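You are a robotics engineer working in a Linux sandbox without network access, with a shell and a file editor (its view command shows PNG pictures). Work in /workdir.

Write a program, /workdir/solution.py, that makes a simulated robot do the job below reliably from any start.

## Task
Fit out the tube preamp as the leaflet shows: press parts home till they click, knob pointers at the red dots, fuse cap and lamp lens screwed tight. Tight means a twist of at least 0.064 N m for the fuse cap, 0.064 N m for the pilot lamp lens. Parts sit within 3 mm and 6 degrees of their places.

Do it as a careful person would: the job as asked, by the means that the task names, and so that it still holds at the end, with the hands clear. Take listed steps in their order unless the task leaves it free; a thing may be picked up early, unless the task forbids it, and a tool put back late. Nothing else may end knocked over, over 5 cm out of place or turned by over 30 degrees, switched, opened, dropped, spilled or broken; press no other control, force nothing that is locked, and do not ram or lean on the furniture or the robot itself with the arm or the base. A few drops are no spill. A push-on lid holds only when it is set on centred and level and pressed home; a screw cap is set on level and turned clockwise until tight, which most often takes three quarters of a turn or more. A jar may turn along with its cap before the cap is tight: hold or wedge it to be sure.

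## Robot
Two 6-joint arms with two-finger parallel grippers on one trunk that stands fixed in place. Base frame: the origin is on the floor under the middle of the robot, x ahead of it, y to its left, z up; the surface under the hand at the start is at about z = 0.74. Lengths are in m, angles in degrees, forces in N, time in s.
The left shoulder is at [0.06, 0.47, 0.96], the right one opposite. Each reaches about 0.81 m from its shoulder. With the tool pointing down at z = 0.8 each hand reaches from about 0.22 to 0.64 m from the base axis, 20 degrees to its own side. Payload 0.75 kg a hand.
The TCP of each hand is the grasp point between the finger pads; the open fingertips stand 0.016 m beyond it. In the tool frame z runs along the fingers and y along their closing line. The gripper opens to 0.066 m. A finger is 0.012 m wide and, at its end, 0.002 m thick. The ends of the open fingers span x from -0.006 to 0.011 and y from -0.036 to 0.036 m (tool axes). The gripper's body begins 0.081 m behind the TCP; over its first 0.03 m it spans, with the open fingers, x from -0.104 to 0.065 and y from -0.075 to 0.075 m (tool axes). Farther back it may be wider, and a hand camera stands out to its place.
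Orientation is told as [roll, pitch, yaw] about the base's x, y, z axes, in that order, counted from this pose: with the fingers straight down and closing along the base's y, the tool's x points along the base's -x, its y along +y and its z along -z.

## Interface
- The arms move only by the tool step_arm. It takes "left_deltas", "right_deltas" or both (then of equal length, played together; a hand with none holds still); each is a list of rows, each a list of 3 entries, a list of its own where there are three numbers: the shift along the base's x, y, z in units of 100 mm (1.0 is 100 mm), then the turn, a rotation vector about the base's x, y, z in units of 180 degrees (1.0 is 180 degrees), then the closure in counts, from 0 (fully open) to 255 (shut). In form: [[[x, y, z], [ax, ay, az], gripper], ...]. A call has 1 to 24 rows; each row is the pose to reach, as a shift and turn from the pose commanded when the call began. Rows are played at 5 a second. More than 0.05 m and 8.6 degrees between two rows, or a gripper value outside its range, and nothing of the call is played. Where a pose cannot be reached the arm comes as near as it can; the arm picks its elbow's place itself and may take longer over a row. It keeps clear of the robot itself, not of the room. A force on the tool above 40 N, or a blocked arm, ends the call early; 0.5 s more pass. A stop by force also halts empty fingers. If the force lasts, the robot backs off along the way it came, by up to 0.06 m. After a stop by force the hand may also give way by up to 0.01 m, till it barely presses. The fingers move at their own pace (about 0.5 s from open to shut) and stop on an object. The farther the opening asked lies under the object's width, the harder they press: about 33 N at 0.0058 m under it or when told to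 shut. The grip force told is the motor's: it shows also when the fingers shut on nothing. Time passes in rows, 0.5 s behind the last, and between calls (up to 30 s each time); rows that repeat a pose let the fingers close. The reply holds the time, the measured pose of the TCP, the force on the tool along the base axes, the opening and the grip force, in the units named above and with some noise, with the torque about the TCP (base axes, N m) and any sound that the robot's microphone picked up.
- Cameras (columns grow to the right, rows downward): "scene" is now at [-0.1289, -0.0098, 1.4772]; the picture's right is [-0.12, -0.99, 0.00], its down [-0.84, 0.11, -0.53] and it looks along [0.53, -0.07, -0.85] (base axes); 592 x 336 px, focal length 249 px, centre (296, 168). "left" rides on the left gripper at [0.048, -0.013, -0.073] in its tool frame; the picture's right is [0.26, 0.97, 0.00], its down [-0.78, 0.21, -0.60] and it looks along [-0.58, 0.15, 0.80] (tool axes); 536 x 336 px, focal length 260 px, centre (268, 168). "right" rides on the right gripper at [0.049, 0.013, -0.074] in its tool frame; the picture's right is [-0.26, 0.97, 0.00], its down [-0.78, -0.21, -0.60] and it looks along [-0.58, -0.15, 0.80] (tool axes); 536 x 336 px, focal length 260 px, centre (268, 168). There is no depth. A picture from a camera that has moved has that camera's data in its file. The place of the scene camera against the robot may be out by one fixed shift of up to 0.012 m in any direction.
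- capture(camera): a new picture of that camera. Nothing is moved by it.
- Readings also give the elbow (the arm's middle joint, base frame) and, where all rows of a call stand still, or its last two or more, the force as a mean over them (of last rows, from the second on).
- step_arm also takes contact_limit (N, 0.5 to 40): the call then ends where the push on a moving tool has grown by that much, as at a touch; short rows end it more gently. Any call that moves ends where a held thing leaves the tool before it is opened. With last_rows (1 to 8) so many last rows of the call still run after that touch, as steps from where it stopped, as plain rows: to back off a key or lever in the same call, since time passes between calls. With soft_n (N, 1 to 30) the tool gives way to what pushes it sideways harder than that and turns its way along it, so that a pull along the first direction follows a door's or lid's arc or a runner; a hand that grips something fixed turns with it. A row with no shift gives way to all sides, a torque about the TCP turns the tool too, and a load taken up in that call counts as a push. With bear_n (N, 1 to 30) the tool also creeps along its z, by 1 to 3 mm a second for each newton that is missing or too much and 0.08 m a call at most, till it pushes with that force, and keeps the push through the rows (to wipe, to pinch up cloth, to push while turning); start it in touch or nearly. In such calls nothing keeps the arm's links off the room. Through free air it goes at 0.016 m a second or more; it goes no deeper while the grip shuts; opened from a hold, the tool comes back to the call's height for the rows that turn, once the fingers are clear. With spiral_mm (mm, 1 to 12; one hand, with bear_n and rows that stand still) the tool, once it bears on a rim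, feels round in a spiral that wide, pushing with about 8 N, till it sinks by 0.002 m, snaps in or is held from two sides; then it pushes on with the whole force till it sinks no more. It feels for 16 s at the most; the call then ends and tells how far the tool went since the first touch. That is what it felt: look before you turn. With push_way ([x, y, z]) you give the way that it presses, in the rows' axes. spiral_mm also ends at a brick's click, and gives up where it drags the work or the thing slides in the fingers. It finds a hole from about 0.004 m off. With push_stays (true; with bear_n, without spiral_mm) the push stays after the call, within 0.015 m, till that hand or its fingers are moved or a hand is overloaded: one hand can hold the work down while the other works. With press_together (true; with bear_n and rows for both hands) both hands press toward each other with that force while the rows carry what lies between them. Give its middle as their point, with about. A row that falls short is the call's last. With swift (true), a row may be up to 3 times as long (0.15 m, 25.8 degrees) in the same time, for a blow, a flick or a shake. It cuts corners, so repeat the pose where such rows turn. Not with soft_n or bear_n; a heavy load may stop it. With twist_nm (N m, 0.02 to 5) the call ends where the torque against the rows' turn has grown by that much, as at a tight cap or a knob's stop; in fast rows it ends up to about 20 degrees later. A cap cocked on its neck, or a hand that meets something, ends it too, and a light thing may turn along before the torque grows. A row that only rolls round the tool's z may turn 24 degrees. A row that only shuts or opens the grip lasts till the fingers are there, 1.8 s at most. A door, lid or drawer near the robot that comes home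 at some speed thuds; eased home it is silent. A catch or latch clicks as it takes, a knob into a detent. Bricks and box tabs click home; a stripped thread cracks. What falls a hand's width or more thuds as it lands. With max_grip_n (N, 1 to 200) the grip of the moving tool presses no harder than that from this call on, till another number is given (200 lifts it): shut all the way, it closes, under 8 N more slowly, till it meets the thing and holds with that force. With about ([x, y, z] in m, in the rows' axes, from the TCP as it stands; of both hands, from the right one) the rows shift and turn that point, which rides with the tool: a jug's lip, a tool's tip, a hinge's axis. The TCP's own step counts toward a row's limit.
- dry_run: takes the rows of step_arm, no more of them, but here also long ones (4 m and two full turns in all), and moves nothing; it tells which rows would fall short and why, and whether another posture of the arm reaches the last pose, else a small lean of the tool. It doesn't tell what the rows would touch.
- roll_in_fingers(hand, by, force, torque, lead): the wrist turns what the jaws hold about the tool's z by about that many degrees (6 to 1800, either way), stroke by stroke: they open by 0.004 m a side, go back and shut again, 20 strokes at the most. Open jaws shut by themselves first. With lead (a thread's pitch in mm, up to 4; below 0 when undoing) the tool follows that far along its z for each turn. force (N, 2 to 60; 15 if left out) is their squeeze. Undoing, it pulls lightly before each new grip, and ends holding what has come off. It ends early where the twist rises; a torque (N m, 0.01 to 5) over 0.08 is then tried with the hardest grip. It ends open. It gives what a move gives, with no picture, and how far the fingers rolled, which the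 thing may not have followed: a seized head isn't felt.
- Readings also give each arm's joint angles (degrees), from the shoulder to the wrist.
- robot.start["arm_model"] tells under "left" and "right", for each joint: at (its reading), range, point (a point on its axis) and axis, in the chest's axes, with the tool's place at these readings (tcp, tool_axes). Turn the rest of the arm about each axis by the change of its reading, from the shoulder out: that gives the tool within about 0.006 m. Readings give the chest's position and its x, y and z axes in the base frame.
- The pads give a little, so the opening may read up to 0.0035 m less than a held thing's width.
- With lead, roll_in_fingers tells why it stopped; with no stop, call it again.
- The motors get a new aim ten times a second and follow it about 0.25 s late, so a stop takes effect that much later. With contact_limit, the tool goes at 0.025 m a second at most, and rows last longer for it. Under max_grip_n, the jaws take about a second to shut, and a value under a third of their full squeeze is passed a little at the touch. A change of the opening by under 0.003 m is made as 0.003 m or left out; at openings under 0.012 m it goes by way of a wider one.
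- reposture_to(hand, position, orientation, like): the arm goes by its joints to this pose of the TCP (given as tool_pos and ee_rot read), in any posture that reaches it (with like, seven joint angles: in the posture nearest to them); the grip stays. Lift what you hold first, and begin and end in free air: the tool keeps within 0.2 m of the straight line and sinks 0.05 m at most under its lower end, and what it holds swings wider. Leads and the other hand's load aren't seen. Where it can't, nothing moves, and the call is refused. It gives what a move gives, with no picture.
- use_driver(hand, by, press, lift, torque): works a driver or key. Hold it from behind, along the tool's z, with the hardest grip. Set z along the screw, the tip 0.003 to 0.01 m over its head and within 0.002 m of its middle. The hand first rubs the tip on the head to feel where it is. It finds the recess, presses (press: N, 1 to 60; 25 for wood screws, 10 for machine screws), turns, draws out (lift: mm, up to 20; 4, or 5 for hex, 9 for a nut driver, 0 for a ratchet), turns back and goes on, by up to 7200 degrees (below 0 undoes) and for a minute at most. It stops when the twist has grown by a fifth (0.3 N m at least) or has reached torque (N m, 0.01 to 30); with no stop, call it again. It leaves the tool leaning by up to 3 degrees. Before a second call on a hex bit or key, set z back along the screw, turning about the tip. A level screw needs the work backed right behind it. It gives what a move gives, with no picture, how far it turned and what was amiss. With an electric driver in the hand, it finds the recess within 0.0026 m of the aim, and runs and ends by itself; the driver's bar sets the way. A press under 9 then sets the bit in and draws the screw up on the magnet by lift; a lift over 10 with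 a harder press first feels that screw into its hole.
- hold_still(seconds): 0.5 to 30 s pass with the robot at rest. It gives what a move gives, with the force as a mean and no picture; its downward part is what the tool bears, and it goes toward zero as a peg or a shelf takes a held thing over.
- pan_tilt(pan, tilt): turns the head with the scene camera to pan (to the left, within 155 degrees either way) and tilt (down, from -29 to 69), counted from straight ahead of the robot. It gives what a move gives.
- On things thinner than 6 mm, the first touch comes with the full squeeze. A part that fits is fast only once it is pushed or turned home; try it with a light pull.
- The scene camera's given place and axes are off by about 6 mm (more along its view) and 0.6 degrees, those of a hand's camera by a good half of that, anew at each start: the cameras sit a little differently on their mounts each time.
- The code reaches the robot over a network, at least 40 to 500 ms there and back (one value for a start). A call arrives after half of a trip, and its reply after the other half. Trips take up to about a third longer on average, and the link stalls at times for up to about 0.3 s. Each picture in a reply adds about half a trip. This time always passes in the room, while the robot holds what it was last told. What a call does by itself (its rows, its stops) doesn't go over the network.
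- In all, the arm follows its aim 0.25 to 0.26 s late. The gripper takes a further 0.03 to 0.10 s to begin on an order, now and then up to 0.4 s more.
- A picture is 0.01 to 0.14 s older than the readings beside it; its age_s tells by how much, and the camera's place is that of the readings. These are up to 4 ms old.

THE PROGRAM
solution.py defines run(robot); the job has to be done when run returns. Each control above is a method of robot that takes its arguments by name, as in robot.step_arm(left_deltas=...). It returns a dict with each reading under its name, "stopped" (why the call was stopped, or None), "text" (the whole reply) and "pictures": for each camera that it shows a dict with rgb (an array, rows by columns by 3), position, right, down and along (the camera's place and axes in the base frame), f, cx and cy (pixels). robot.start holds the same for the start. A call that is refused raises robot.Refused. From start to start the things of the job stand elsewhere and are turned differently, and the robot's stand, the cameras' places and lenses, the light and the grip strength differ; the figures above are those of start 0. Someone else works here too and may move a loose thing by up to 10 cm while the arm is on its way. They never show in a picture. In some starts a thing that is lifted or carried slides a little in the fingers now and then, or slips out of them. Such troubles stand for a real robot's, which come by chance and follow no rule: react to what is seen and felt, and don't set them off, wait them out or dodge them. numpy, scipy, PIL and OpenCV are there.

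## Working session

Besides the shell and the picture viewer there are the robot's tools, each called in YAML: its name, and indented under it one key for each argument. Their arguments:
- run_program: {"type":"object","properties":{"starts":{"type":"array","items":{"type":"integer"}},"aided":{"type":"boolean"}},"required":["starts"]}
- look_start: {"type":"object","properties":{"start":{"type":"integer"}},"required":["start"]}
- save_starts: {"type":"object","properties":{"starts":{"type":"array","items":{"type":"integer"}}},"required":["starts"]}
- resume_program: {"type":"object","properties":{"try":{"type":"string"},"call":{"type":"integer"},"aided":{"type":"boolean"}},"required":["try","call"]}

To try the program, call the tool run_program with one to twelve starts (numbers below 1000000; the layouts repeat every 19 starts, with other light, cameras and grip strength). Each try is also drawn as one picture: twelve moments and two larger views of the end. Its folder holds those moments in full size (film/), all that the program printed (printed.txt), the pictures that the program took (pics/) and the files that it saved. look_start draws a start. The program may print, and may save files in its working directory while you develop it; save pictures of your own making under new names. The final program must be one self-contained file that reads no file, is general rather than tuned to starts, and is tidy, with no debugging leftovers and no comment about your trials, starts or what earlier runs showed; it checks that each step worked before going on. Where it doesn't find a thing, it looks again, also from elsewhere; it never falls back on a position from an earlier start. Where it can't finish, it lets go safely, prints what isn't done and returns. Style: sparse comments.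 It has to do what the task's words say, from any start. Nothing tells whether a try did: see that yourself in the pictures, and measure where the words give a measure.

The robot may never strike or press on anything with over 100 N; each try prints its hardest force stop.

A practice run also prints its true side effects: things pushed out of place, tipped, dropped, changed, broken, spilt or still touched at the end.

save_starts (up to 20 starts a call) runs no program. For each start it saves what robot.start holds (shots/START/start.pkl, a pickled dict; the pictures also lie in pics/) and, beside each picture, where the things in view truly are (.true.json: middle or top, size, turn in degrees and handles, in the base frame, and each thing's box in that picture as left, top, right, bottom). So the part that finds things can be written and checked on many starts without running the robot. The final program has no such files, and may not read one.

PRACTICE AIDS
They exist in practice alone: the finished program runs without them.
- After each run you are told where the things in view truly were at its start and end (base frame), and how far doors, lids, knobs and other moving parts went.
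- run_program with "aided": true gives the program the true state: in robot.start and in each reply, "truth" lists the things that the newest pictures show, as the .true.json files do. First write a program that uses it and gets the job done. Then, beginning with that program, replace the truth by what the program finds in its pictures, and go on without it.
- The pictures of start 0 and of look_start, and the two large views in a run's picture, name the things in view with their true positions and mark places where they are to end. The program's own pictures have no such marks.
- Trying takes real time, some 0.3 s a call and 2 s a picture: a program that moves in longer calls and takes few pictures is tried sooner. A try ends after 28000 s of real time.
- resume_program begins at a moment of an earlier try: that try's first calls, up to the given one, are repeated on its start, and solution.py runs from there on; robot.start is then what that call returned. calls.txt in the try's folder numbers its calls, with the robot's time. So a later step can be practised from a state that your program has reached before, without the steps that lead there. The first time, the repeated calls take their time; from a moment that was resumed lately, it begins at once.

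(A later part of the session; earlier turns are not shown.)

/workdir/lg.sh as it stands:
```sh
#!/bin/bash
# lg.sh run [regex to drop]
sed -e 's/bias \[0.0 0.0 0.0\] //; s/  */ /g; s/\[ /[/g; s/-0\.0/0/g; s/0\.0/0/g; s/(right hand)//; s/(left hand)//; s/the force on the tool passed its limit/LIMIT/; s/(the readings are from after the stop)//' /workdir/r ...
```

run_program:
  starts: [0,2,4,6,8,10,12,14]
  aided: true

```text
start 0: the program ran to its end; ended at 708 s after 320 calls; force stops 0; side effects: none; picture: runs/028_start0/film.png
truly, at the start (base frame, m): preamp chassis middle [0.519, 0.061, 0.808], turned -91.0 degrees; small vacuum tube middle [0.484, 0.361, 0.788], turned -91.0 degrees; tube shield middle [0.666, -0.157, 0.783], turned -91.0 degrees; small vacuum tube middle [0.483, 0.296, 0.788], turned -91.0 degrees; tube shield middle [0.665, -0.217, 0.783], turned -91.0 degrees; small vacuum tube middle [0.544, 0.36, 0.788], turned -91.0 degrees; tube shield middle [0.604, -0.156, 0.783], turned -91.0 degrees; small vacuum tube middle [0.543, 0.295, 0.788], turned -91.0 degrees; tube shield middle [0.603, -0.216, 0.783], turned -91.0 degrees; input transformer middle [0.614, 0.364, 0.788], turned -91.0 degrees; input transformer middle [0.613, 0.289, 0.788], turned -91.0 degrees; large rectifier tube middle [0.676, 0.326, 0.8], turned -91.0 degrees; gain knob middle [0.531, -0.155, 0.761], turned -91.0 degrees; level knob middle [0.53, -0.215, 0.761], turned -91.0 degrees; gain knob middle [0.466, -0.154, 0.761], turned -91.0 degrees; level knob middle [0.465, -0.214, 0.761], turned -91.0 degrees
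truly, at the end (base frame, m): preamp chassis middle [0.519, 0.061, 0.808], turned -91.0 degrees; ceramic fuse middle [0.464, -0.274, 0.768], turned -91.0 degrees; small vacuum tube middle [0.503, 0.334, 0.795], turned -91.0 degrees; tube shield middle [0.666, -0.157, 0.783], turned -91.0 degrees; small vacuum tube middle [0.521, 0.039, 0.832], turned -91.0 degrees; tube shield middle [0.665, -0.217, 0.783], turned -91.0 degrees; small vacuum tube middle [0.544, 0.36, 0.788], turned -91.0 degrees; tube shield middle [0.604, -0.156, 0.783], turned -91.0 degrees; small vacuum tube middle [0.543, 0.295, 0.788], turned -91.0 degrees; tube shield middle [0.603, -0.216, 0.783], turned -91.0 degrees; input transformer middle [0.582, 0.11, 0.833], turned -28.0 degrees; input transformer middle [0.583, 0.175, 0.833], turned -78.0 degrees; large rectifier tube middle [0.677, 0.326, 0.8], turned -90.0 degrees; gain knob middle [0.531, -0.155, 0.761], turned -91.0 degrees; level knob middle [0.53, -0.215, 0.761], turned -91.0 degrees; gain knob middle [0.466, -0.154, 0.761], turned -91.0 degrees
INPUT 2: the input transformer has left the fingers
INPUT 2: the input transformer is no longer where it was
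INPUT 2: the arm met something on its way
INPUT 1: the input transformer has left the fingers
INPUT 1: the input transformer lies where no hand can take it
INPUT 1: the input transformer lies where no hand can take it
V4: the small tube has left the fingers
end at 708 s

start 2: the program ran to its end; ended at 896 s after 360 calls; force stops 0; side effects: none; picture: runs/028_start2/film.png
truly, at the start (base frame, m): preamp chassis middle [0.529, 0.05, 0.808], turned -90.0 degrees; small vacuum tube middle [0.489, 0.35, 0.788], turned -90.0 degrees; tube shield middle [0.679, -0.165, 0.783], turned -90.0 degrees; small vacuum tube middle [0.489, 0.285, 0.788], turned -90.0 degrees; tube shield middle [0.679, -0.225, 0.783], turned -90.0 degrees; small vacuum tube middle [0.549, 0.35, 0.788], turned -90.0 degrees; tube shield middle [0.617, -0.165, 0.783], turned -90.0 degrees; small vacuum tube middle [0.549, 0.285, 0.788], turned -90.0 degrees; tube shield middle [0.617, -0.225, 0.783], turned -90.0 degrees; input transformer middle [0.619, 0.355, 0.788], turned -90.0 degrees; input transformer middle [0.619, 0.28, 0.788], turned -90.0 degrees; large rectifier tube middle [0.682, 0.318, 0.8], turned -90.0 degrees; gain knob middle [0.544, -0.165, 0.761], turned -90.0 degrees; level knob middle [0.544, -0.225, 0.761], turned -90.0 degrees; gain knob middle [0.479, -0.165, 0.761], turned -90.0 degrees; level knob middle [0.479, -0.225, 0.761], turned -90.0 degrees
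truly, at the end (base frame, m): preamp chassis middle [0.529, 0.05, 0.808], turned -90.0 degrees; ceramic fuse middle [0.479, -0.285, 0.768], turned -90.0 degrees; small vacuum tube middle [0.489, 0.35, 0.788], turned -90.0 degrees; tube shield middle [0.679, -0.165, 0.783], turned -90.0 degrees; small vacuum tube middle [0.489, 0.285, 0.788], turned -90.0 degrees; tube shield middle [0.679, -0.225, 0.783], turned -90.0 degrees; small vacuum tube middle [0.549, 0.35, 0.788], turned -90.0 degrees; tube shield middle [0.617, -0.165, 0.783], turned -90.0 degrees; small vacuum tube middle [0.549, 0.285, 0.788], turned -90.0 degrees; tube shield middle [0.591, -0.196, 0.783], turned -91.0 degrees; input transformer middle [0.654, 0.355, 0.784], turned -91.0 degrees; input transformer middle [0.619, 0.28, 0.788], turned -90.0 degrees; large rectifier tube middle [0.682, 0.318, 0.8], turned -90.0 degrees; gain knob middle [0.544, -0.165, 0.761], turned -90.0 degrees; level knob middle [0.544, -0.225, 0.761], turned -90.0 degrees; gain knob middle [0.479, -0.165, 0.761], turned -90.0 degrees
INPUT 2: the input transformer has left the fingers
INPUT 2: the input transformer lies where no hand can take it
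INPUT 2: the input transformer lies where no hand can take it
INPUT 2: the input transformer lies where no hand can take it
INPUT 2: the input transformer lies where no hand can take it
GAVE UP dev: too many stock takings
GAVE UP dev: too many stock takings
V4: the tube shield has left the fingers
V4: the tube shield lies where no hand can take it
V4: the tube shield is no longer where it was
GAVE UP dev: too many stock takings
end at 896 s

start 4: the program ran to its end; ended at 474 s after 203 calls; force stops 0; side effects: w input0 on the floor; picture: runs/028_start4/film.png
truly, at the start (base frame, m): preamp chassis middle [0.525, 0.057, 0.808], turned -87.0 degrees; ceramic fuse middle [0.491, -0.28, 0.768], turned -87.0 degrees; small vacuum tube middle [0.471, 0.355, 0.788], turned -87.0 degrees; tube shield middle [0.685, -0.151, 0.783], turned -87.0 degrees; small vacuum tube middle [0.474, 0.29, 0.788], turned -87.0 degrees; tube shield middle [0.688, -0.211, 0.783], turned -87.0 degrees; small vacuum tube middle [0.531, 0.357, 0.788], turned -87.0 degrees; tube shield middle [0.623, -0.154, 0.783], turned -87.0 degrees; small vacuum tube middle [0.534, 0.292, 0.788], turned -87.0 degrees; tube shield middle [0.626, -0.214, 0.783], turned -87.0 degrees; input transformer middle [0.6, 0.366, 0.788], turned -87.0 degrees; input transformer middle [0.604, 0.291, 0.788], turned -87.0 degrees; large rectifier tube middle [0.665, 0.332, 0.8], turned -87.0 degrees; gain knob middle [0.55, -0.157, 0.761], turned -87.0 degrees; level knob middle [0.553, -0.217, 0.761], turned -87.0 degrees; gain knob middle [0.485, -0.16, 0.761], turned -87.0 degrees
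truly, at the end (base frame, m): preamp chassis middle [0.525, 0.057, 0.808], turned -87.0 degrees; ceramic fuse middle [0.491, -0.28, 0.768], turned -87.0 degrees; small vacuum tube middle [0.471, 0.355, 0.788], turned -87.0 degrees; tube shield middle [0.685, -0.151, 0.783], turned -87.0 degrees; small vacuum tube middle [0.474, 0.29, 0.788], turned -87.0 degrees; tube shield middle [0.688, -0.211, 0.783], turned -87.0 degrees; small vacuum tube middle [0.531, 0.357, 0.788], turned -87.0 degrees; tube shield middle [0.623, -0.154, 0.783], turned -87.0 degrees; small vacuum tube middle [0.534, 0.292, 0.788], turned -87.0 degrees; tube shield middle [0.626, -0.214, 0.783], turned -87.0 degrees; input transformer middle [0.604, 0.291, 0.788], turned -87.0 degrees; large rectifier tube middle [0.862, 0.478, 0.756], turned 18.0 degrees; gain knob middle [0.55, -0.157, 0.761], turned -87.0 degrees; level knob middle [0.553, -0.217, 0.761], turned -87.0 degrees; gain knob middle [0.457, 0.182, 0.814], turned -87.0 degrees; level knob middle [0.488, -0.22, 0.761], turned -87.0 degrees
INPUT 2: the input transformer has left the fingers
GAVE UP dev: too many stock takings
GAVE UP dev: too many stock takings
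GAIN 1: the gain knob has left the fingers
end at 474 s

start 6: the program ran to its end; ended at 751 s after 302 calls; force stops 0; side effects: none; picture: runs/028_start6/film.png
truly, at the start (base frame, m): preamp chassis middle [0.529, 0.05, 0.808], turned -90.0 degrees; small vacuum tube middle [0.489, 0.35, 0.788], turned -90.0 degrees; tube shield middle [0.679, -0.165, 0.783], turned -90.0 degrees; small vacuum tube middle [0.489, 0.285, 0.788], turned -90.0 degrees; tube shield middle [0.679, -0.225, 0.783], turned -90.0 degrees; small vacuum tube middle [0.549, 0.35, 0.788], turned -90.0 degrees; tube shield middle [0.617, -0.165, 0.783], turned -90.0 degrees; small vacuum tube middle [0.549, 0.285, 0.788], turned -90.0 degrees; tube shield middle [0.617, -0.225, 0.783], turned -90.0 degrees; input transformer middle [0.619, 0.355, 0.788], turned -90.0 degrees; input transformer middle [0.619, 0.28, 0.788], turned -90.0 degrees; large rectifier tube middle [0.682, 0.318, 0.8], turned -90.0 degrees; gain knob middle [0.544, -0.165, 0.761], turned -90.0 degrees; level knob middle [0.544, -0.225, 0.761], turned -90.0 degrees; gain knob middle [0.479, -0.165, 0.761], turned -90.0 degrees; level knob middle [0.479, -0.225, 0.761], turned -90.0 degrees
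truly, at the end (base frame, m): preamp chassis middle [0.53, 0.051, 0.808], turned -90.0 degrees; ceramic fuse middle [0.479, -0.285, 0.768], turned -90.0 degrees; small vacuum tube middle [0.489, 0.35, 0.788], turned -90.0 degrees; tube shield middle [0.679, -0.165, 0.783], turned -90.0 degrees; small vacuum tube middle [0.489, 0.285, 0.788], turned -90.0 degrees; tube shield middle [0.679, -0.225, 0.783], turned -90.0 degrees; small vacuum tube middle [0.549, 0.35, 0.788], turned -90.0 degrees; tube shield middle [0.617, -0.165, 0.783], turned -90.0 degrees; small vacuum tube middle [0.549, 0.285, 0.788], turned -90.0 degrees; tube shield middle [0.617, -0.225, 0.783], turned -90.0 degrees; input transformer middle [0.592, 0.101, 0.833], turned -134.0 degrees; input transformer middle [0.619, 0.28, 0.788], turned -90.0 degrees; large rectifier tube middle [0.687, 0.269, 0.782], turned 170.0 degrees; gain knob middle [0.544, -0.165, 0.761], turned -90.0 degrees; level knob middle [0.544, -0.225, 0.761], turned -90.0 degrees; gain knob middle [0.479, -0.165, 0.761], turned -90.0 degrees
INPUT 2: the input transformer has left the fingers
RECTIFIER: the rectifier has left the fingers
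RECTIFIER: the rectifier lies where no hand can take it
RECTIFIER: the rectifier lies where no hand can take it
RECTIFIER: the rectifier lies where no hand can take it
RECTIFIER: the rectifier lies where no hand can take it
GAVE UP dev: too many stock takings
POWER: the lamp lens has left the fingers
end at 750 s

start 8: the program ran to its end; ended at 1433 s after 920 calls; force stops 32, the hardest at 40 N; side effects: none; picture: runs/028_start8/film.png
truly, at the start (base frame, m): preamp chassis middle [0.515, 0.029, 0.808], turned -90.0 degrees; ceramic fuse middle [0.464, -0.306, 0.768], turned -90.0 degrees; small vacuum tube middle [0.476, 0.329, 0.788], turned -90.0 degrees; tube shield middle [0.665, -0.187, 0.783], turned -90.0 degrees; small vacuum tube middle [0.476, 0.264, 0.788], turned -90.0 degrees; tube shield middle [0.665, -0.247, 0.783], turned -90.0 degrees; small vacuum tube middle [0.536, 0.329, 0.788], turned -90.0 degrees; tube shield middle [0.603, -0.186, 0.783], turned -90.0 degrees; small vacuum tube middle [0.536, 0.264, 0.788], turned -90.0 degrees; tube shield middle [0.603, -0.246, 0.783], turned -90.0 degrees; input transformer middle [0.606, 0.334, 0.788], turned -90.0 degrees; input transformer middle [0.606, 0.259, 0.788], turned -90.0 degrees; large rectifier tube middle [0.669, 0.296, 0.8], turned -90.0 degrees; gain knob middle [0.53, -0.186, 0.761], turned -90.0 degrees; level knob middle [0.53, -0.246, 0.761], turned -90.0 degrees; gain knob middle [0.465, -0.186, 0.761], turned -90.0 degrees
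truly, at the end (base frame, m): preamp chassis middle [0.514, 0.03, 0.808], turned -90.0 degrees; ceramic fuse middle [0.464, -0.305, 0.768], turned -90.0 degrees; small vacuum tube middle [0.475, 0.33, 0.788], turned -90.0 degrees; tube shield middle [0.664, -0.186, 0.783], turned -90.0 degrees; small vacuum tube middle [0.475, 0.265, 0.788], turned -90.0 degrees; tube shield middle [0.664, -0.246, 0.783], turned -90.0 degrees; small vacuum tube middle [0.535, 0.33, 0.788], turned -90.0 degrees; tube shield middle [0.602, -0.186, 0.783], turned -90.0 degrees; small vacuum tube middle [0.535, 0.265, 0.788], turned -90.0 degrees; tube shield middle [0.602, -0.246, 0.783], turned -90.0 degrees; input transformer middle [0.576, 0.08, 0.839], turned 68.0 degrees; input transformer middle [0.576, 0.145, 0.833], turned -144.0 degrees; large rectifier tube middle [0.669, 0.297, 0.8], turned -90.0 degrees; gain knob middle [0.529, -0.185, 0.761], turned -90.0 degrees; level knob middle [0.529, -0.245, 0.761], turned -90.0 degrees; gain knob middle [0.464, -0.185, 0.761], turned -90.0 degrees
INPUT 2: the input transformer has left the fingers
INPUT 2: the input transformer does not go home
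INPUT 2: the input transformer does not go home
INPUT 2: the input transformer does not go home
INPUT 2: the input transformer does not go home
INPUT 2: the input transformer does not go home
INPUT 2: the input transformer does not go home
INPUT 2: the input transformer does not go home
INPUT 2: the input transformer does not go home
INPUT 2: the input transformer does not go home
INPUT 2: the input transformer does not go home
INPUT 2: the input transformer does not go home
GAVE UP no input transformer could be fitted at INPUT 2
INPUT 1: the input transformer has left the fingers
FUSE: the fuse cap has left the fingers
end at 1433 s

start 10: the program ran to its end; ended at 579 s after 235 calls; force stops 0; side effects: none; picture: runs/028_start10/film.png
truly, at the start (base frame, m): preamp chassis middle [0.533, 0.064, 0.808], turned -92.0 degrees; small vacuum tube middle [0.503, 0.365, 0.788], turned -92.0 degrees; tube shield middle [0.676, -0.156, 0.783], turned -92.0 degrees; small vacuum tube middle [0.501, 0.3, 0.788], turned -92.0 degrees; tube shield middle [0.675, -0.216, 0.783], turned -92.0 degrees; small vacuum tube middle [0.563, 0.363, 0.788], turned -92.0 degrees; tube shield middle [0.615, -0.154, 0.783], turned -92.0 degrees; small vacuum tube middle [0.561, 0.298, 0.788], turned -92.0 degrees; tube shield middle [0.613, -0.214, 0.783], turned -92.0 degrees; input transformer middle [0.633, 0.366, 0.788], turned -92.0 degrees; input transformer middle [0.631, 0.291, 0.788], turned -92.0 degrees; large rectifier tube middle [0.695, 0.327, 0.8], turned -92.0 degrees; gain knob middle [0.542, -0.151, 0.761], turned -92.0 degrees; level knob middle [0.54, -0.211, 0.761], turned -92.0 degrees; gain knob middle [0.477, -0.149, 0.761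], turned -92.0 degrees; level knob middle [0.475, -0.209, 0.761], turned -92.0 degrees
truly, at the end (base frame, m): preamp chassis middle [0.533, 0.064, 0.808], turned -92.0 degrees; ceramic fuse middle [0.471, -0.065, 0.818], turned 116.0 degrees; small vacuum tube middle [0.532, 0.376, 0.776], turned -69.0 degrees; tube shield middle [0.676, -0.155, 0.783], turned -92.0 degrees; small vacuum tube middle [0.535, 0.042, 0.832], turned -91.0 degrees; tube shield middle [0.675, -0.215, 0.783], turned -92.0 degrees; small vacuum tube middle [0.563, 0.363, 0.788], turned -92.0 degrees; tube shield middle [0.614, -0.154, 0.783], turned -92.0 degrees; small vacuum tube middle [0.561, 0.298, 0.788], turned -92.0 degrees; tube shield middle [0.613, -0.213, 0.783], turned -92.0 degrees; input transformer middle [0.672, 0.394, 0.784], turned 84.0 degrees; input transformer middle [0.631, 0.291, 0.788], turned -92.0 degrees; large rectifier tube middle [0.695, 0.327, 0.8], turned -92.0 degrees; gain knob middle [0.542, -0.151, 0.761], turned -92.0 degrees; level knob middle [0.54, -0.211, 0.761], turned -92.0 degrees; gain knob middle [0.477, -0.149, 0.761], turned -92.0 degrees
INPUT 2: the input transformer has left the fingers
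INPUT 2: the input transformer lies where no hand can take it
INPUT 2: the input transformer lies where no hand can take it
INPUT 2: the input transformer lies where no hand can take it
INPUT 2: the input transformer lies where no hand can take it
GAVE UP dev: too many stock takings
V4: the small tube has left the fingers
FUSE: the fuse has left the fingers
end at 578 s

start 12: the program ran to its end; ended at 670 s after 279 calls; force stops 0; side effects: none; picture: runs/028_start12/film.png
truly, at the start (base frame, m): preamp chassis middle [0.529, 0.06, 0.808], turned -92.0 degrees; small vacuum tube middle [0.5, 0.361, 0.788], turned -92.0 degrees; tube shield middle [0.671, -0.161, 0.783], turned -92.0 degrees; small vacuum tube middle [0.497, 0.296, 0.788], turned -92.0 degrees; tube shield middle [0.669, -0.22, 0.783], turned -92.0 degrees; small vacuum tube middle [0.56, 0.359, 0.788], turned -92.0 degrees; tube shield middle [0.609, -0.158, 0.783], turned -92.0 degrees; small vacuum tube middle [0.557, 0.294, 0.788], turned -92.0 degrees; tube shield middle [0.607, -0.218, 0.783], turned -92.0 degrees; input transformer middle [0.63, 0.361, 0.788], turned -92.0 degrees; input transformer middle [0.627, 0.286, 0.788], turned -92.0 degrees; large rectifier tube middle [0.692, 0.322, 0.8], turned -92.0 degrees; gain knob middle [0.536, -0.156, 0.761], turned -92.0 degrees; level knob middle [0.534, -0.216, 0.761], turned -92.0 degrees; gain knob middle [0.471, -0.153, 0.761], turned -92.0 degrees; level knob middle [0.469, -0.213, 0.761], turned -92.0 degrees
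truly, at the end (base frame, m): preamp chassis middle [0.529, 0.06, 0.808], turned -92.0 degrees; ceramic fuse middle [0.467, -0.273, 0.768], turned -92.0 degrees; small vacuum tube middle [0.5, 0.361, 0.788], turned -92.0 degrees; tube shield middle [0.671, -0.16, 0.783], turned -92.0 degrees; small vacuum tube middle [0.497, 0.296, 0.788], turned -92.0 degrees; tube shield middle [0.669, -0.22, 0.783], turned -92.0 degrees; tube shield middle [0.609, -0.158, 0.783], turned -92.0 degrees; tube shield middle [0.607, -0.218, 0.783], turned -92.0 degrees; input transformer middle [0.593, 0.108, 0.833], turned -6.0 degrees; input transformer middle [0.595, 0.173, 0.833], turned 175.0 degrees; large rectifier tube middle [0.691, 0.322, 0.8], turned -92.0 degrees; gain knob middle [0.536, -0.156, 0.761], turned -92.0 degrees; level knob middle [0.534, -0.216, 0.761], turned -92.0 degrees; gain knob middle [0.471, -0.153, 0.761], turned -92.0 degrees; level knob middle [0.47, 0.14, 0.814], turned -91.0 degrees; fuse cap middle [0.532, -0.276, 0.764], turned -92.0 degrees
INPUT 2: the input transformer has left the fingers
INPUT 1: the arm met something on its way
the input transformer has left the fingers
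LEVEL 1: the level knob has left the fingers
end at 670 s

start 14: the program ran to its end; ended at 624 s after 281 calls; force stops 0; side effects: none; picture: runs/028_start14/film.png
truly, at the start (base frame, m): preamp chassis middle [0.529, 0.05, 0.808], turned -90.0 degrees; small vacuum tube middle [0.489, 0.35, 0.788], turned -90.0 degrees; tube shield middle [0.679, -0.165, 0.783], turned -90.0 degrees; small vacuum tube middle [0.489, 0.285, 0.788], turned -90.0 degrees; tube shield middle [0.679, -0.225, 0.783], turned -90.0 degrees; small vacuum tube middle [0.549, 0.35, 0.788], turned -90.0 degrees; tube shield middle [0.617, -0.165, 0.783], turned -90.0 degrees; small vacuum tube middle [0.549, 0.285, 0.788], turned -90.0 degrees; tube shield middle [0.617, -0.225, 0.783], turned -90.0 degrees; input transformer middle [0.619, 0.355, 0.788], turned -90.0 degrees; input transformer middle [0.619, 0.28, 0.788], turned -90.0 degrees; large rectifier tube middle [0.682, 0.318, 0.8], turned -90.0 degrees; gain knob middle [0.544, -0.165, 0.761], turned -90.0 degrees; level knob middle [0.544, -0.225, 0.761], turned -90.0 degrees; gain knob middle [0.479, -0.165, 0.761], turned -90.0 degrees; level knob middle [0.479, -0.225, 0.761], turned -90.0 degrees
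truly, at the end (base frame, m): preamp chassis middle [0.529, 0.05, 0.808], turned -90.0 degrees; ceramic fuse middle [0.479, -0.285, 0.768], turned -90.0 degrees; small vacuum tube middle [0.551, 0.182, 0.831], turned -91.0 degrees; tube shield middle [0.679, -0.165, 0.783], turned -90.0 degrees; small vacuum tube middle [0.531, 0.078, 0.832], turned -91.0 degrees; tube shield middle [0.679, -0.225, 0.783], turned -90.0 degrees; small vacuum tube middle [0.549, 0.35, 0.788], turned -90.0 degrees; tube shield middle [0.617, -0.165, 0.783], turned -90.0 degrees; small vacuum tube middle [0.549, 0.285, 0.788], turned -90.0 degrees; tube shield middle [0.531, 0.078, 0.834], turned -93.0 degrees; input transformer middle [0.591, 0.1, 0.833], turned -85.0 degrees; input transformer middle [0.619, 0.28, 0.788], turned -90.0 degrees; large rectifier tube middle [0.683, 0.317, 0.8], turned -96.0 degrees; gain knob middle [0.544, -0.165, 0.761], turned -90.0 degrees; level knob middle [0.544, -0.225, 0.761], turned -90.0 degrees; gain knob middle [0.479, -0.165, 0.761], turned -90.0 degrees
INPUT 2: the input transformer has left the fingers
V3: the small tube has left the fingers
V3: the tube shield has left the fingers
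end at 624 s
```

```bash
cd /workdir && ./lg.sh 028_start8 "found|stock" 190 | sed -n 1,60p
```

```text
 0 : start 8 [('fit', 0, 0.15), ('fit', 1, 0.3), ('fit', 13, 0.3)]
 100 trans INPUT2: wall 152
 111 trans INPUT2: move left [87 306 -4] h-20 t20 [59 51 39] h-20 t20
 114 trans INPUT2:pre locate 1.56 [-0.3 0.4 0] yaw 0 | err [-1.3 0.4 0.5] yaw 0 tilt 0
 116 trans INPUT2:at locate 1.35 [-0.1 0 -0.6] yaw 0 | err [-1.4 0.4 -0.2] yaw 0 tilt 0
 116 trans INPUT2:at grasp error [-1.5 1.0 -2.5]
 118 trans INPUT2:shut width 34.7
 118 trans INPUT2:shut load 1.42 1.40 moved [0 0 0] tilt 0 yaw -0 | err [-2.4 0.6 -0.9] yaw 0 tilt 0
 121 trans INPUT2:high DROP at [85.4 307.3 -3.3]
 124 trans INPUT2:high PRINT INPUT 2: the input transformer has left the fingers
 126 trans INPUT2: wall 191
 159 trans INPUT2:examine examined 0.52 [119.0 289.6 -8.4] h152 l116 | err [5.0 -1.4 3.6] yaw -16 tilt 63
 159 trans INPUT2:examine relay left [117 291 -1] h-28 t6 [-164 51 -36] h32 t20
 164 trans INPUT2:pre locate 1.26 [-0.6 -0.3 -0.3] yaw -28 | err [4.4 -1.8 3.3] yaw -16 tilt 63
 166 trans INPUT2:at locate 1.18 [0 -0.1 -0.3] yaw -28 | err [4.4 -1.8 3.0] yaw -16 tilt 63
 166 trans INPUT2:at grasp error [-0.4 0.4 1.2]
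 168 trans INPUT2:shut width 34.7
 168 trans INPUT2:shut load 1.35 1.28 moved [0 0 0] tilt 64 yaw -28 | err [4.6 -3.1 2.8] yaw -16 tilt 63
 177 trans INPUT2:high load 1.13 1.09 moved [0 0 0] tilt 90 yaw 127 | err [5.5 3.5 0.9] yaw 31 tilt 89
 180 trans INPUT2:down lowered [1.0 -0.2 1.0] tilt 89.9 F [-5.2 6.0 8.5]
 185 trans INPUT2: wall 286
 185 trans INPUT2: relay left [-170 46 -39] h32 t48 [-170 -100 -25] h-180 t42
 189 trans INPUT2:pre locate 0.81 [0.5 -1.2 1.0] yaw -58 | err [4.5 2.6 1.0] yaw 31 tilt 90
 193 trans INPUT2:at locate 0.77 [-0.4 -0.4 0.1] yaw -58 | err [4.1 2.2 1.1] yaw 31 tilt 90
 193 trans INPUT2:at grasp error [0.7 -1.3 1.3]
 195 trans INPUT2:shut width 34.7
 195 trans INPUT2:shut load 1.04 0.97 moved [0 0 0] tilt 90 yaw -61 | err [4.9 2.9 1.2] yaw 30 tilt 90
 207 trans INPUT2:high load 0.80 0.78 moved [0 0 0] tilt 1 yaw 0 | err [-1.8 0.8 -6.5] yaw 153 tilt 178
 210 trans INPUT2:down lowered [0.2 0.9 -3.0] tilt 0.4 F [-1.4 1.2 2.0]
 214 trans INPUT2: wall 328
 214 trans INPUT2: move left [-166 -97 -23] h-60 t20 [61 52 39] h-60 t20
 222 trans INPUT2:pre locate 0.96 [0.6 3.0 -0.9] yaw 0 | err [-2.1 0.9 -0.4] yaw 153 tilt 180
 225 trans INPUT2:at locate 0.79 [-0.2 0.3 0.4] yaw 0 | err [-2.4 1.2 0] yaw 153 tilt 180
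 225 trans INPUT2:at grasp error [-0.7 2.9 -3.8]
 228 trans INPUT2:at locate 0.79 [0.1 -0.2 -0.3] yaw 0 | err [-2.3 1.0 -0.2] yaw 153 tilt 180
 228 trans INPUT2:at grasp error [-0.9 1.0 0.6]
 229 trans INPUT2:shut width 34.7
 229 trans INPUT2:shut load 1.06 0.97 moved [0.5 0.3 2.6] tilt 3 yaw -0 bias [0.4 -0.3 0.5] | err [-2.9 1.7 -1.5] yaw 153 tilt 180
 236 trans INPUT2:high load 1.01 0.99 moved [0 0 0] tilt 0 yaw 0 bias [1.0 -0.8 1.4] | err [-1.9 1.2 -1.8] yaw 154 tilt 177
 239 trans INPUT2:down lowered [1.5 0 -1.3] tilt 0.6 F [-1.2 1.3 7.3]
 240 trans INPUT2:down nudged [1.3 0.1 5.5] F [-8.2 5.8 6.8]
 241 trans INPUT2:high load 1.12 1.10 moved [0 0 0] tilt 1 yaw 0 bias [0.5 -0.7 0.8] | err [-2.1 2.0 -2.1] yaw 154 tilt 178
 244 trans INPUT2:down lowered [1.5 1.1 -2.3] tilt 0.9 F [3.4 -2.9 7.3]
 245 trans INPUT2:down nudged [0.9 1.3 4.4] F [16.5 -11.2 10.9]
 245 trans INPUT2:down load 1.01 0.94 moved [-0.2 0.9 2.0] tilt 3 yaw 1 bias [0.7 -0.4 0.5] | err [-1.4 1.3 -4.1] yaw 154 tilt 180
 245 trans INPUT2:down entered [0.8 2.5 3.4] F [16.5 -11.2 10.9]
 247 trans INPUT2:high load 1.13 1.12 moved [0 0 0] tilt 3 yaw 1 bias [0.7 -0.7 1.0] | err [-1.9 1.9 -2.8] yaw 154 tilt 180
 251 trans INPUT2:down lowered [0.3 0.3 -2.6] tilt 0.3 F [-14.8 10.8 2.6]
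 251 trans INPUT2:down load 1.09 1.08 moved [0 0 0] tilt 0 yaw 0 bias [0.8 -0.4 0.5] | err [-1.4 1.7 -3.4] yaw 153 tilt 177
 251 trans INPUT2:down entered [0.6 0.7 4.1] F [-14.8 10.8 2.6]
 253 trans INPUT2:down push 8 [60.7 53.4 44.8] [14.7 -9.8 12.6]
 254 trans INPUT2:down push 14 [60.5 53.3 44.8] [-3.9 2.5 16.2]
 256 trans INPUT2:down push 19 [60.5 52.8 44.3] [10.7 -8.3 22.9]
 258 trans INPUT2:after inspect 0.54 [1.1 -0.4 0.6] yaw 0 | err [-1.9 1.6 -5.9] yaw 154 tilt 180
 260 trans INPUT2:press goal left [60 51 77] h-37 t24
 265 trans INPUT2:press touch [0.4 -1.0 6.9] [-8.6 6.5 4.7]
 267 trans INPUT2:press push 8 [60.7 50.4 83.7] [2.4 -2.3 11.8]
 268 trans INPUT2:press push 14 [60.5 50.5 83.7] [-1.2 0.2 18.6]
 270 trans INPUT2:press push 20 [59.5 51.0 83.6] [-10.4 8.4 23.8]
 271 trans INPUT2:press push 25 [59.3 51.2 83.4] [-3.1 2.7 29.7]
```

```bash
cd /workdir && for n in 0 2 6 10 12 14; do echo == $n; ./lg.sh 028_start$n "zzz" 170 | grep -E "DROP|examined|TRUE|places|PRINT|>> [^h]" | cut -c1-165 | awk '{k=$0; sub(/^ *[0-9]+ /,"",k); if(!(k in s)){s[k]=1; print}}' | head -24; done
```

```text
== 0
 128 trans INPUT2:high DROP at [86.8 304.6 -20.6]
 132 trans INPUT2:high PRINT INPUT 2: the input transformer has left the fingers
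 147 trans INPUT2:stock TRUE input transformer [123.7 304.2 -18.0] tilt 90
 147 trans INPUT2:stock places [176 306 -42] [125 301 -36] [145 308 -20] [44.0 33.0 33.0 32.0 25.0 25.0]
 172 trans INPUT2:examine examined 0.29 [155.1 319.2 -24.1] h180 l122 
 172 trans INPUT2:examine examined 0.26 [155.7 303.5 -42.1] h-174 l90 
 186 trans INPUT2:examine examined 0.41 [99.6 298.2 -16.0] h170 l105 
 197 trans INPUT2:at PRINT INPUT 2: the input transformer is no longer where it was
 213 trans INPUT2:stock TRUE input transformer [70.8 301.3 -18.0] tilt 91
 213 trans INPUT2:stock places [76 300 -15]* [53 302 -14] [70 303 -34] [96 314 -23] [87 302 -25] [115 318 -38] [44.0 36.0 34.0 33.0 32.0 26.0]
 235 trans INPUT2:examine examined 0.50 [76.9 302.5 -21.0] h-2 l95 | err [6.2 1.2 -3.0] yaw -5 tilt 91
 270 trans INPUT2:pre >> left hand out of reach, approached as far as the arm can: row 9 (row 9: the arm would meet the robot's body; short by 005 m and 4.0 degrees)
 270 trans INPUT2:pre PRINT INPUT 2: the arm met something on its way
 353 trans INPUT1:high DROP at [87.2 229.3 11.9]
 357 trans INPUT1:high PRINT INPUT 1: the input transformer has left the fingers
 373 trans INPUT1:stock TRUE input transformer [126.9 233.3 -18.0] tilt 90
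 373 trans INPUT1:stock places [126 234 -12]* [160 225 -29] [130 202 -21] [141 225 -30] [186 215 -45] [174 255 -46] [41.0 34.0 32.0 31.0 28.0 28.0]
 395 trans INPUT1:examine examined 0.44 [130.2 231.7 -16.7] h1 l97 | err [3.2 -1.6 1.3] yaw 1 tilt 90
 395 trans INPUT1:examine PRINT INPUT 1: the input transformer lies where no hand can take it
 414 trans INPUT1:stock places [125 234 -12]* [150 229 -22] [178 222 -42] [181 252 -52] [41.0 32.0 31.0 30 30 27.0]
 436 trans INPUT1:examine examined 0.41 [130.8 231.2 -16.8] h2 l95 | err [3.9 -2.0 1.2] yaw 1 tilt 90
 436 trans INPUT1:examine examined 0.34 [142.6 222.4 -29.1] h176 l84 | err [15.6 -10.9 -11.1] yaw 1 tilt 90
 436 trans INPUT1:examine examined 0.27 [128.3 227.6 -32.5] h0 l0 | err [1.4 -5.6 -14.5] yaw 1 tilt 90
 451 trans INPUT1:examine examined 0.41 [133.1 232.2 -17.4] h1 l91 | err [6.2 -1.0 0.6] yaw 1 tilt 90
== 2
 122 trans INPUT2:high DROP at [85.5 305.7 -18.9]
 125 trans INPUT2:high PRINT INPUT 2: the input transformer has left the fingers
 140 trans INPUT2:stock TRUE input transformer [125.0 305.0 -18.0] tilt 90
 140 trans INPUT2:stock places [105 306 -17] [161 304 -29] [149 304 -29] [160 329 -39] [183 308 -45] [45.0 37.0 37.0 33.0 26.0 25.0]
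 161 trans INPUT2:examine examined 0.49 [131.1 305.0 -17.0] h-1 l90 | err [6.1 0 1.0] yaw -1 tilt 90
 161 trans INPUT2:examine examined 0.36 [137.0 304.4 -42.0] h4 l90 
 161 trans INPUT2:examine PRINT INPUT 2: the input transformer lies where no hand can take it
 178 trans INPUT2:stock places [150 315 -20] [142 306 -25] [149 315 -18] [103 305 -10] [47.0 37.0 37.0 37.0 35.0 27.0]
 200 trans INPUT2:examine examined 0.48 [130.4 304.6 -17.3] h-1 l92 | err [5.4 -0.4 0.7] yaw -1 tilt 90
 200 trans INPUT2:examine examined 0.36 [146.1 304.7 -20.3] h-180 l108 | err [21.1 -0.3 -2.3] yaw -1 tilt 90
 217 trans INPUT2:stock places [111 306 -22]* [162 305 -30] [135 307 -44] [186 301 -46] [46.0 39.0 36.0 35.0 32.0 27.0]
 238 trans INPUT2:examine examined 0.50 [130.9 305.3 -17.0] h-1 l90 | err [5.9 0.3 1.0] yaw -1 tilt 90
 238 trans INPUT2:examine examined 0.32 [97.9 307.4 -17.1] h-6 l81 
 238 trans INPUT2:examine examined 0.28 [132.0 318.0 -13.5] h0 l0 | err [7.0 13.0 4.5] yaw -1 tilt 90
 252 trans INPUT2:examine examined 0.44 [133.8 304.2 -16.2] h-180 l97 | err [8.8 -0.8 1.8] yaw -1 tilt 90
 252 trans INPUT2:examine examined 0.30 [154.5 319.9 -32.2] h180 l119 
 252 trans INPUT2:examine examined 0.27 [145.8 303.8 -32.5] h0 l0 
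 267 trans INPUT2:examine examined 0.45 [125.9 305.1 -16.5] h0 l89 | err [0.9 0.1 1.5] yaw -1 tilt 90
 267 trans INPUT2:examine examined 0.35 [146.7 305.3 -17.5] h-178 l116 | err [21.7 0.3 0.5] yaw -1 tilt 90
 285 trans INPUT2:stock places [145 308 -27] [131 308 -38] [107 306 -14] [174 307 -47] [47.0 38.0 35.0 34.0 29.0 29.0]
 307 trans INPUT2:examine examined 0.44 [130.9 304.9 -17.2] h-1 l90 | err [5.9 -0.1 0.8] yaw -1 tilt 90
 307 trans INPUT2:examine examined 0.34 [147.6 320.2 -25.9] h179 l116 
 307 trans INPUT2:examine examined 0.26 [123.3 304.0 -32.5] h0 l0 | err [-1.7 -1.0 -14.5] yaw -1 tilt 90
 321 trans INPUT2:examine examined 0.50 [130.9 305.2 -17.3] h-1 l91 | err [5.9 0.2 0.7] yaw -1 tilt 90
== 6
 137 trans INPUT2:high DROP at [85.9 305.3 -19.7]
 141 trans INPUT2:high PRINT INPUT 2: the input transformer has left the fingers
 158 trans INPUT2:stock TRUE input transformer [126.0 331.0 -18.0] tilt 90
 158 trans INPUT2:stock places [127 331 -15]* [142 339 -28] [146 317 -19] [171 343 -37] [171 341 -22] [54.0 43.0 43.0 34.0 34.0 22.0]
 181 trans INPUT2:examine examined 0.58 [129.9 330.7 -15.3] h-0 l94 | err [3.9 -0.3 2.7] yaw 0 tilt 90
 304 recti RECTIF:high DROP at [151.7 269.0 72.9]
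 308 recti RECTIF:high PRINT RECTIFIER: the rectifier has left the fingers
 326 recti RECTIF:stock TRUE large rectifier tube [158.0 219.0 -20] tilt 92
 326 recti RECTIF:stock places [158 237 -38] [155 217 -20]* [167 191 -21] [177 214 -31] [176 214 -29] [197 183 -47] [32.0 30 29.0 27.0 27.0 26.0]
 352 recti RECTIF:examine examined 0.38 [157.6 219.0 -23.2] h-83 l92 | err [-0.4 0 -3.2] yaw 265 tilt 92
 352 recti RECTIF:examine PRINT RECTIFIER: the rectifier lies where no hand can take it
 374 recti RECTIF:stock places [168 234 -46] [151 224 -17]* [147 241 -21] [172 191 -26] [176 215 -30] [208 194 -52] [32.0 32.0 30 27.0 27.0 26.0]
 402 recti RECTIF:examine examined 0.39 [158.8 219.6 -23.6] h-84 l91 | err [0.8 0.6 -3.6] yaw 265 tilt 92
 423 recti RECTIF:stock places [153 218 -19]* [164 235 -42] [152 238 -33] [171 193 -27] [191 179 -45] [178 213 -32] [32.0 32.0 31.0 30 30 25.0]
 449 recti RECTIF:examine examined 0.38 [156.2 219.5 -19.3] h-85 l80 | err [-1.8 0.5 0.7] yaw 265 tilt 92
 470 recti RECTIF:stock places [165 235 -43] [154 218 -20]* [152 239 -32] [170 190 -24] [204 164 -52] [34.0 30 30 29.0 27.0 24.0]
 497 recti RECTIF:examine examined 0.38 [161.5 219.2 -19.6] h-90 l89 | err [3.5 0.2 0.4] yaw 265 tilt 92
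 503 recti RECTIF: PRINT GAVE UP dev: too many stock takings
 520 lens POWER:high DROP at [59.9 -270.1 76.0]
 524 lens POWER:high PRINT POWER: the lamp lens has left the fingers
 541 lens POWER:stock places [61 -271 -40] [60 -272 -38] [56 -275 -31] [66 -266 -45] [58.0 50 32.0 24.0 22.0 16.0]
 562 lens POWER:examine examined 0.58 [62.0 -272.0 -39.5] h0 l0 
== 10
 142 trans INPUT2:high DROP at [84.1 307.6 -18.1]
 145 trans INPUT2:high PRINT INPUT 2: the input transformer has left the fingers
 162 trans INPUT2:stock TRUE input transformer [127.4 334.7 -18.0] tilt 90
 162 trans INPUT2:stock places [130 335 -16]* [146 344 -30] [117 336 -17]* [157 333 -9] [189 339 -46] [55.0 45.0 44.0 37.0 30 30]
 186 trans INPUT2:examine examined 0.55 [130.9 335.9 -17.2] h-1 l95 | err [3.5 1.2 0.8] yaw 176 tilt 90
 186 trans INPUT2:examine PRINT INPUT 2: the input transformer lies where no hand can take it
 206 trans INPUT2:stock places [130 335 -16]* [115 336 -14]* [147 342 -30] [148 324 -19] [163 336 -15] [202 348 -43] [55.0 44.0 43.0 39.0 36.0 29.0]
 228 trans INPUT2:examine examined 0.55 [131.0 335.8 -17.7] h1 l95 | err [3.6 1.1 0.3] yaw 176 tilt 90
 249 trans INPUT2:stock places [128 335 -15]* [112 335 -11] [147 344 -29] [141 340 -36] [143 322 -15] [157 342 -42] [55.0 44.0 43.0 39.0 39.0 38.0]
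 272 trans INPUT2:examine examined 0.56 [131.3 335.8 -17.1] h-2 l94 | err [3.9 1.2 0.9] yaw 176 tilt 90
 293 trans INPUT2:stock places [129 335 -17]* [145 343 -29] [111 335 -14] [149 324 -20] [177 345 -51] [200 349 -42] [58.0 48.0 46.0 38.0 34.0 27.0]
 318 trans INPUT2:examine examined 0.55 [132.0 336.2 -17.6] h-1 l93 | err [4.6 1.5 0.4] yaw 176 tilt 90
 323 trans INPUT2: PRINT GAVE UP dev: too many stock takings
 338 tube V4:high DROP at [-44.2 298.7 -3.0]
 341 tube V4:high PRINT V4: the small tube has left the fingers
 358 tube V4:stock TRUE small vacuum tube [-11.9 311.8 -26.0] tilt 90
 358 tube V4:stock places [177 267 -14] [-12 312 -25]* [93 305 -41] [87 306 -33] [115 340 -27] [-3 313 -39] [46.0 38.0 35.0 34.0 34.0 31.0]
 385 tube V4:examine examined 0.33 [178.0 272.0 -14.0] h0 l0 
 436 fuse FUSE:high DROP at [-38.2 -273.6 27.1]
 439 fuse FUSE:high PRINT FUSE: the fuse has left the fingers
 456 fuse FUSE:stock places [-16 -268 -47] [-16 -268 -48] [-16 -268 -47] [-14 -267 -45] [-13 -270 -38] [46.0 46.0 45.0 37.0 36.0 32.0]
 481 fuse FUSE:examine examined 0.48 [-16.2 -267.3 -47.6] h-166 l92 | err [-2.5 0.3 -0.6] yaw 14 tilt 90
== 12
 138 trans INPUT2:high DROP at [83.7 305.0 25.0]
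 141 trans INPUT2:high PRINT INPUT 2: the input transformer has left the fingers
 158 trans INPUT2:stock TRUE input transformer [126.5 302.6 -18.0] tilt 90
 158 trans INPUT2:stock places [135 305 -40] [42.0 40 32.0 25.0 24.0 24.0]
 181 trans INPUT2:examine examined 0.45 [130.1 303.1 -20.3] h-2 l92 | err [3.6 0.5 -2.3] yaw -2 tilt 90
 181 trans INPUT2:examine examined 0.31 [145.6 303.7 -23.0] h173 l121 | err [19.1 1.1 -5.0] yaw -2 tilt 90
 181 trans INPUT2:examine examined 0.25 [124.4 304.5 -13.5] h0 l0 | err [-2.1 1.9 4.5] yaw -2 tilt 90
 202 trans INPUT2:stock places []
 222 trans INPUT2:stock places [125 304 -20]* [95 223 -34] [128 303 -42] [103 304 -21] [47.0 43.0 36.0 33.0 32.0 24.0]
 245 trans INPUT2:examine examined 0.47 [125.8 303.7 -19.9] h-1 l90 | err [-0.8 1.1 -1.9] yaw -2 tilt 90
 363 trans INPUT1:high DROP at [87.0 231.3 -13.2]
 366 trans INPUT1:high PRINT INPUT 1: the arm met something on its way
 372 trans INPUT1:high >> stopped in row 7 : the held thing left the tool;=
 372 trans INPUT1:high PRINT the input transformer has left the fingers
 390 trans INPUT1:stock TRUE input transformer [13.9 202.6 -18.0] tilt 90
 390 trans INPUT1:stock places [13 203 -16]* [14 169 -46] [-4 174 -35] [31 186 -32] [52.0 36.0 36.0 36.0 36.0 30]
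 413 trans INPUT1:examine examined 0.52 [13.8 202.3 -19.0] h-164 l89 | err [-0.2 -0.3 -1.0] yaw 17 tilt 90
 536 knob LEVEL1:high DROP at [-162.8 -71.8 8.5]
 539 knob LEVEL1:high PRINT LEVEL 1: the level knob has left the fingers
 556 knob LEVEL1:stock places [6.0 6.0 6.0 6.0 4.0 4.0]
 582 knob LEVEL1:stock places [11.0 11.0 11.0 9.0 9.0 9.0]
 609 knob LEVEL1:stock places [-161 -70 -52] [-163 -73 -50] [-162 -78 -45] [-164 -80 -36] [49.0 34.0 26.0 22.0 12.0 9.0]
 632 knob LEVEL1:examine examined 0.54 [-161.4 -71.2 -52.5] h0 l0 | err [0.2 0.5 0.5] yaw 0 tilt 0
== 14
 125 trans INPUT2:high DROP at [83.7 306.1 -20.9]
 128 trans INPUT2:high PRINT INPUT 2: the input transformer has left the fingers
 143 trans INPUT2:stock TRUE input transformer [126.0 303.0 -18.0] tilt 90
 143 trans INPUT2:stock places [125 303 -18]* [186 295 -46] [133 305 -39] [108 303 -14] [169 318 -33] [144 294 -14] [43.0 35.0 34.0 34.0 32.0 31.0]
 164 trans INPUT2:examine examined 0.45 [124.5 305.0 -21.6] h-0 l90 | err [-1.5 2.0 -3.6] yaw -3 tilt 90
 298 tube V3:high DROP at [19.0 133.7 31.7]
 300 tube V3:high PRINT V3: the small tube has left the fingers
 316 tube V3:stock places [-37 236 -33] [30 113 8] [91 306 -40] [37 88 1] [84 307 -31] [46.0 39.0 36.0 33.0 32.0 31.0]
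 340 tube V3:examine examined 0.40 [-42.0 236.0 -33.0] h0 l0 | err [-2.0 1.0 -19.0] yaw 0 tilt 0
 340 tube V3:examine examined 0.26 [-38.9 227.7 -46.4] h104 l33 
 340 tube V3:examine examined 0.22 [-22.3 247.6 -21.6] h-64 l91 | err [17.7 12.6 -7.6] yaw 0 tilt 0
 355 tube V3:examine examined 0.42 [21.7 131.8 29.0] h0 l0 | err [-0.3 -0.2 0] yaw -1 tilt 0
 410 shiel V3:high DROP at [-182.7 -52.1 55.9]
 413 shiel V3:high PRINT V3: the tube shield has left the fingers
 429 shiel V3:stock places [82 -269 -36] [42.0 37.0 33.0 33.0 29.0 27.0]
 454 shiel V3:examine examined 0.30 [91.5 -270.8 -36.4] h70 l140 
 454 shiel V3:examine examined 0.24 [74.6 -252.2 -41.0] h-8 l123 
 472 shiel V3:stock places [15 157 11] [-52 227 -52] [108 280 -55] [44.0 42.0 39.0 39.0 39.0 34.0]
 498 shiel V3:examine examined 0.34 [43.1 145.9 -0.4] h1 l91 
 498 shiel V3:examine examined 0.31 [0.1 144.3 11.9] h173 l129 
 512 shiel V3:examine examined 0.29 [-57.4 238.9 -30.5] h0 l0 
 512 shiel V3:examine examined 0.27 [-58.5 246.5 -37.0] h117 l27 
 512 shiel V3:examine examined 0.27 [-56.4 206.0 -44.7] h-90 l40 
 530 shiel V3:examine examined 0.29 [93.5 292.9 -67.2] h116 l28 
```

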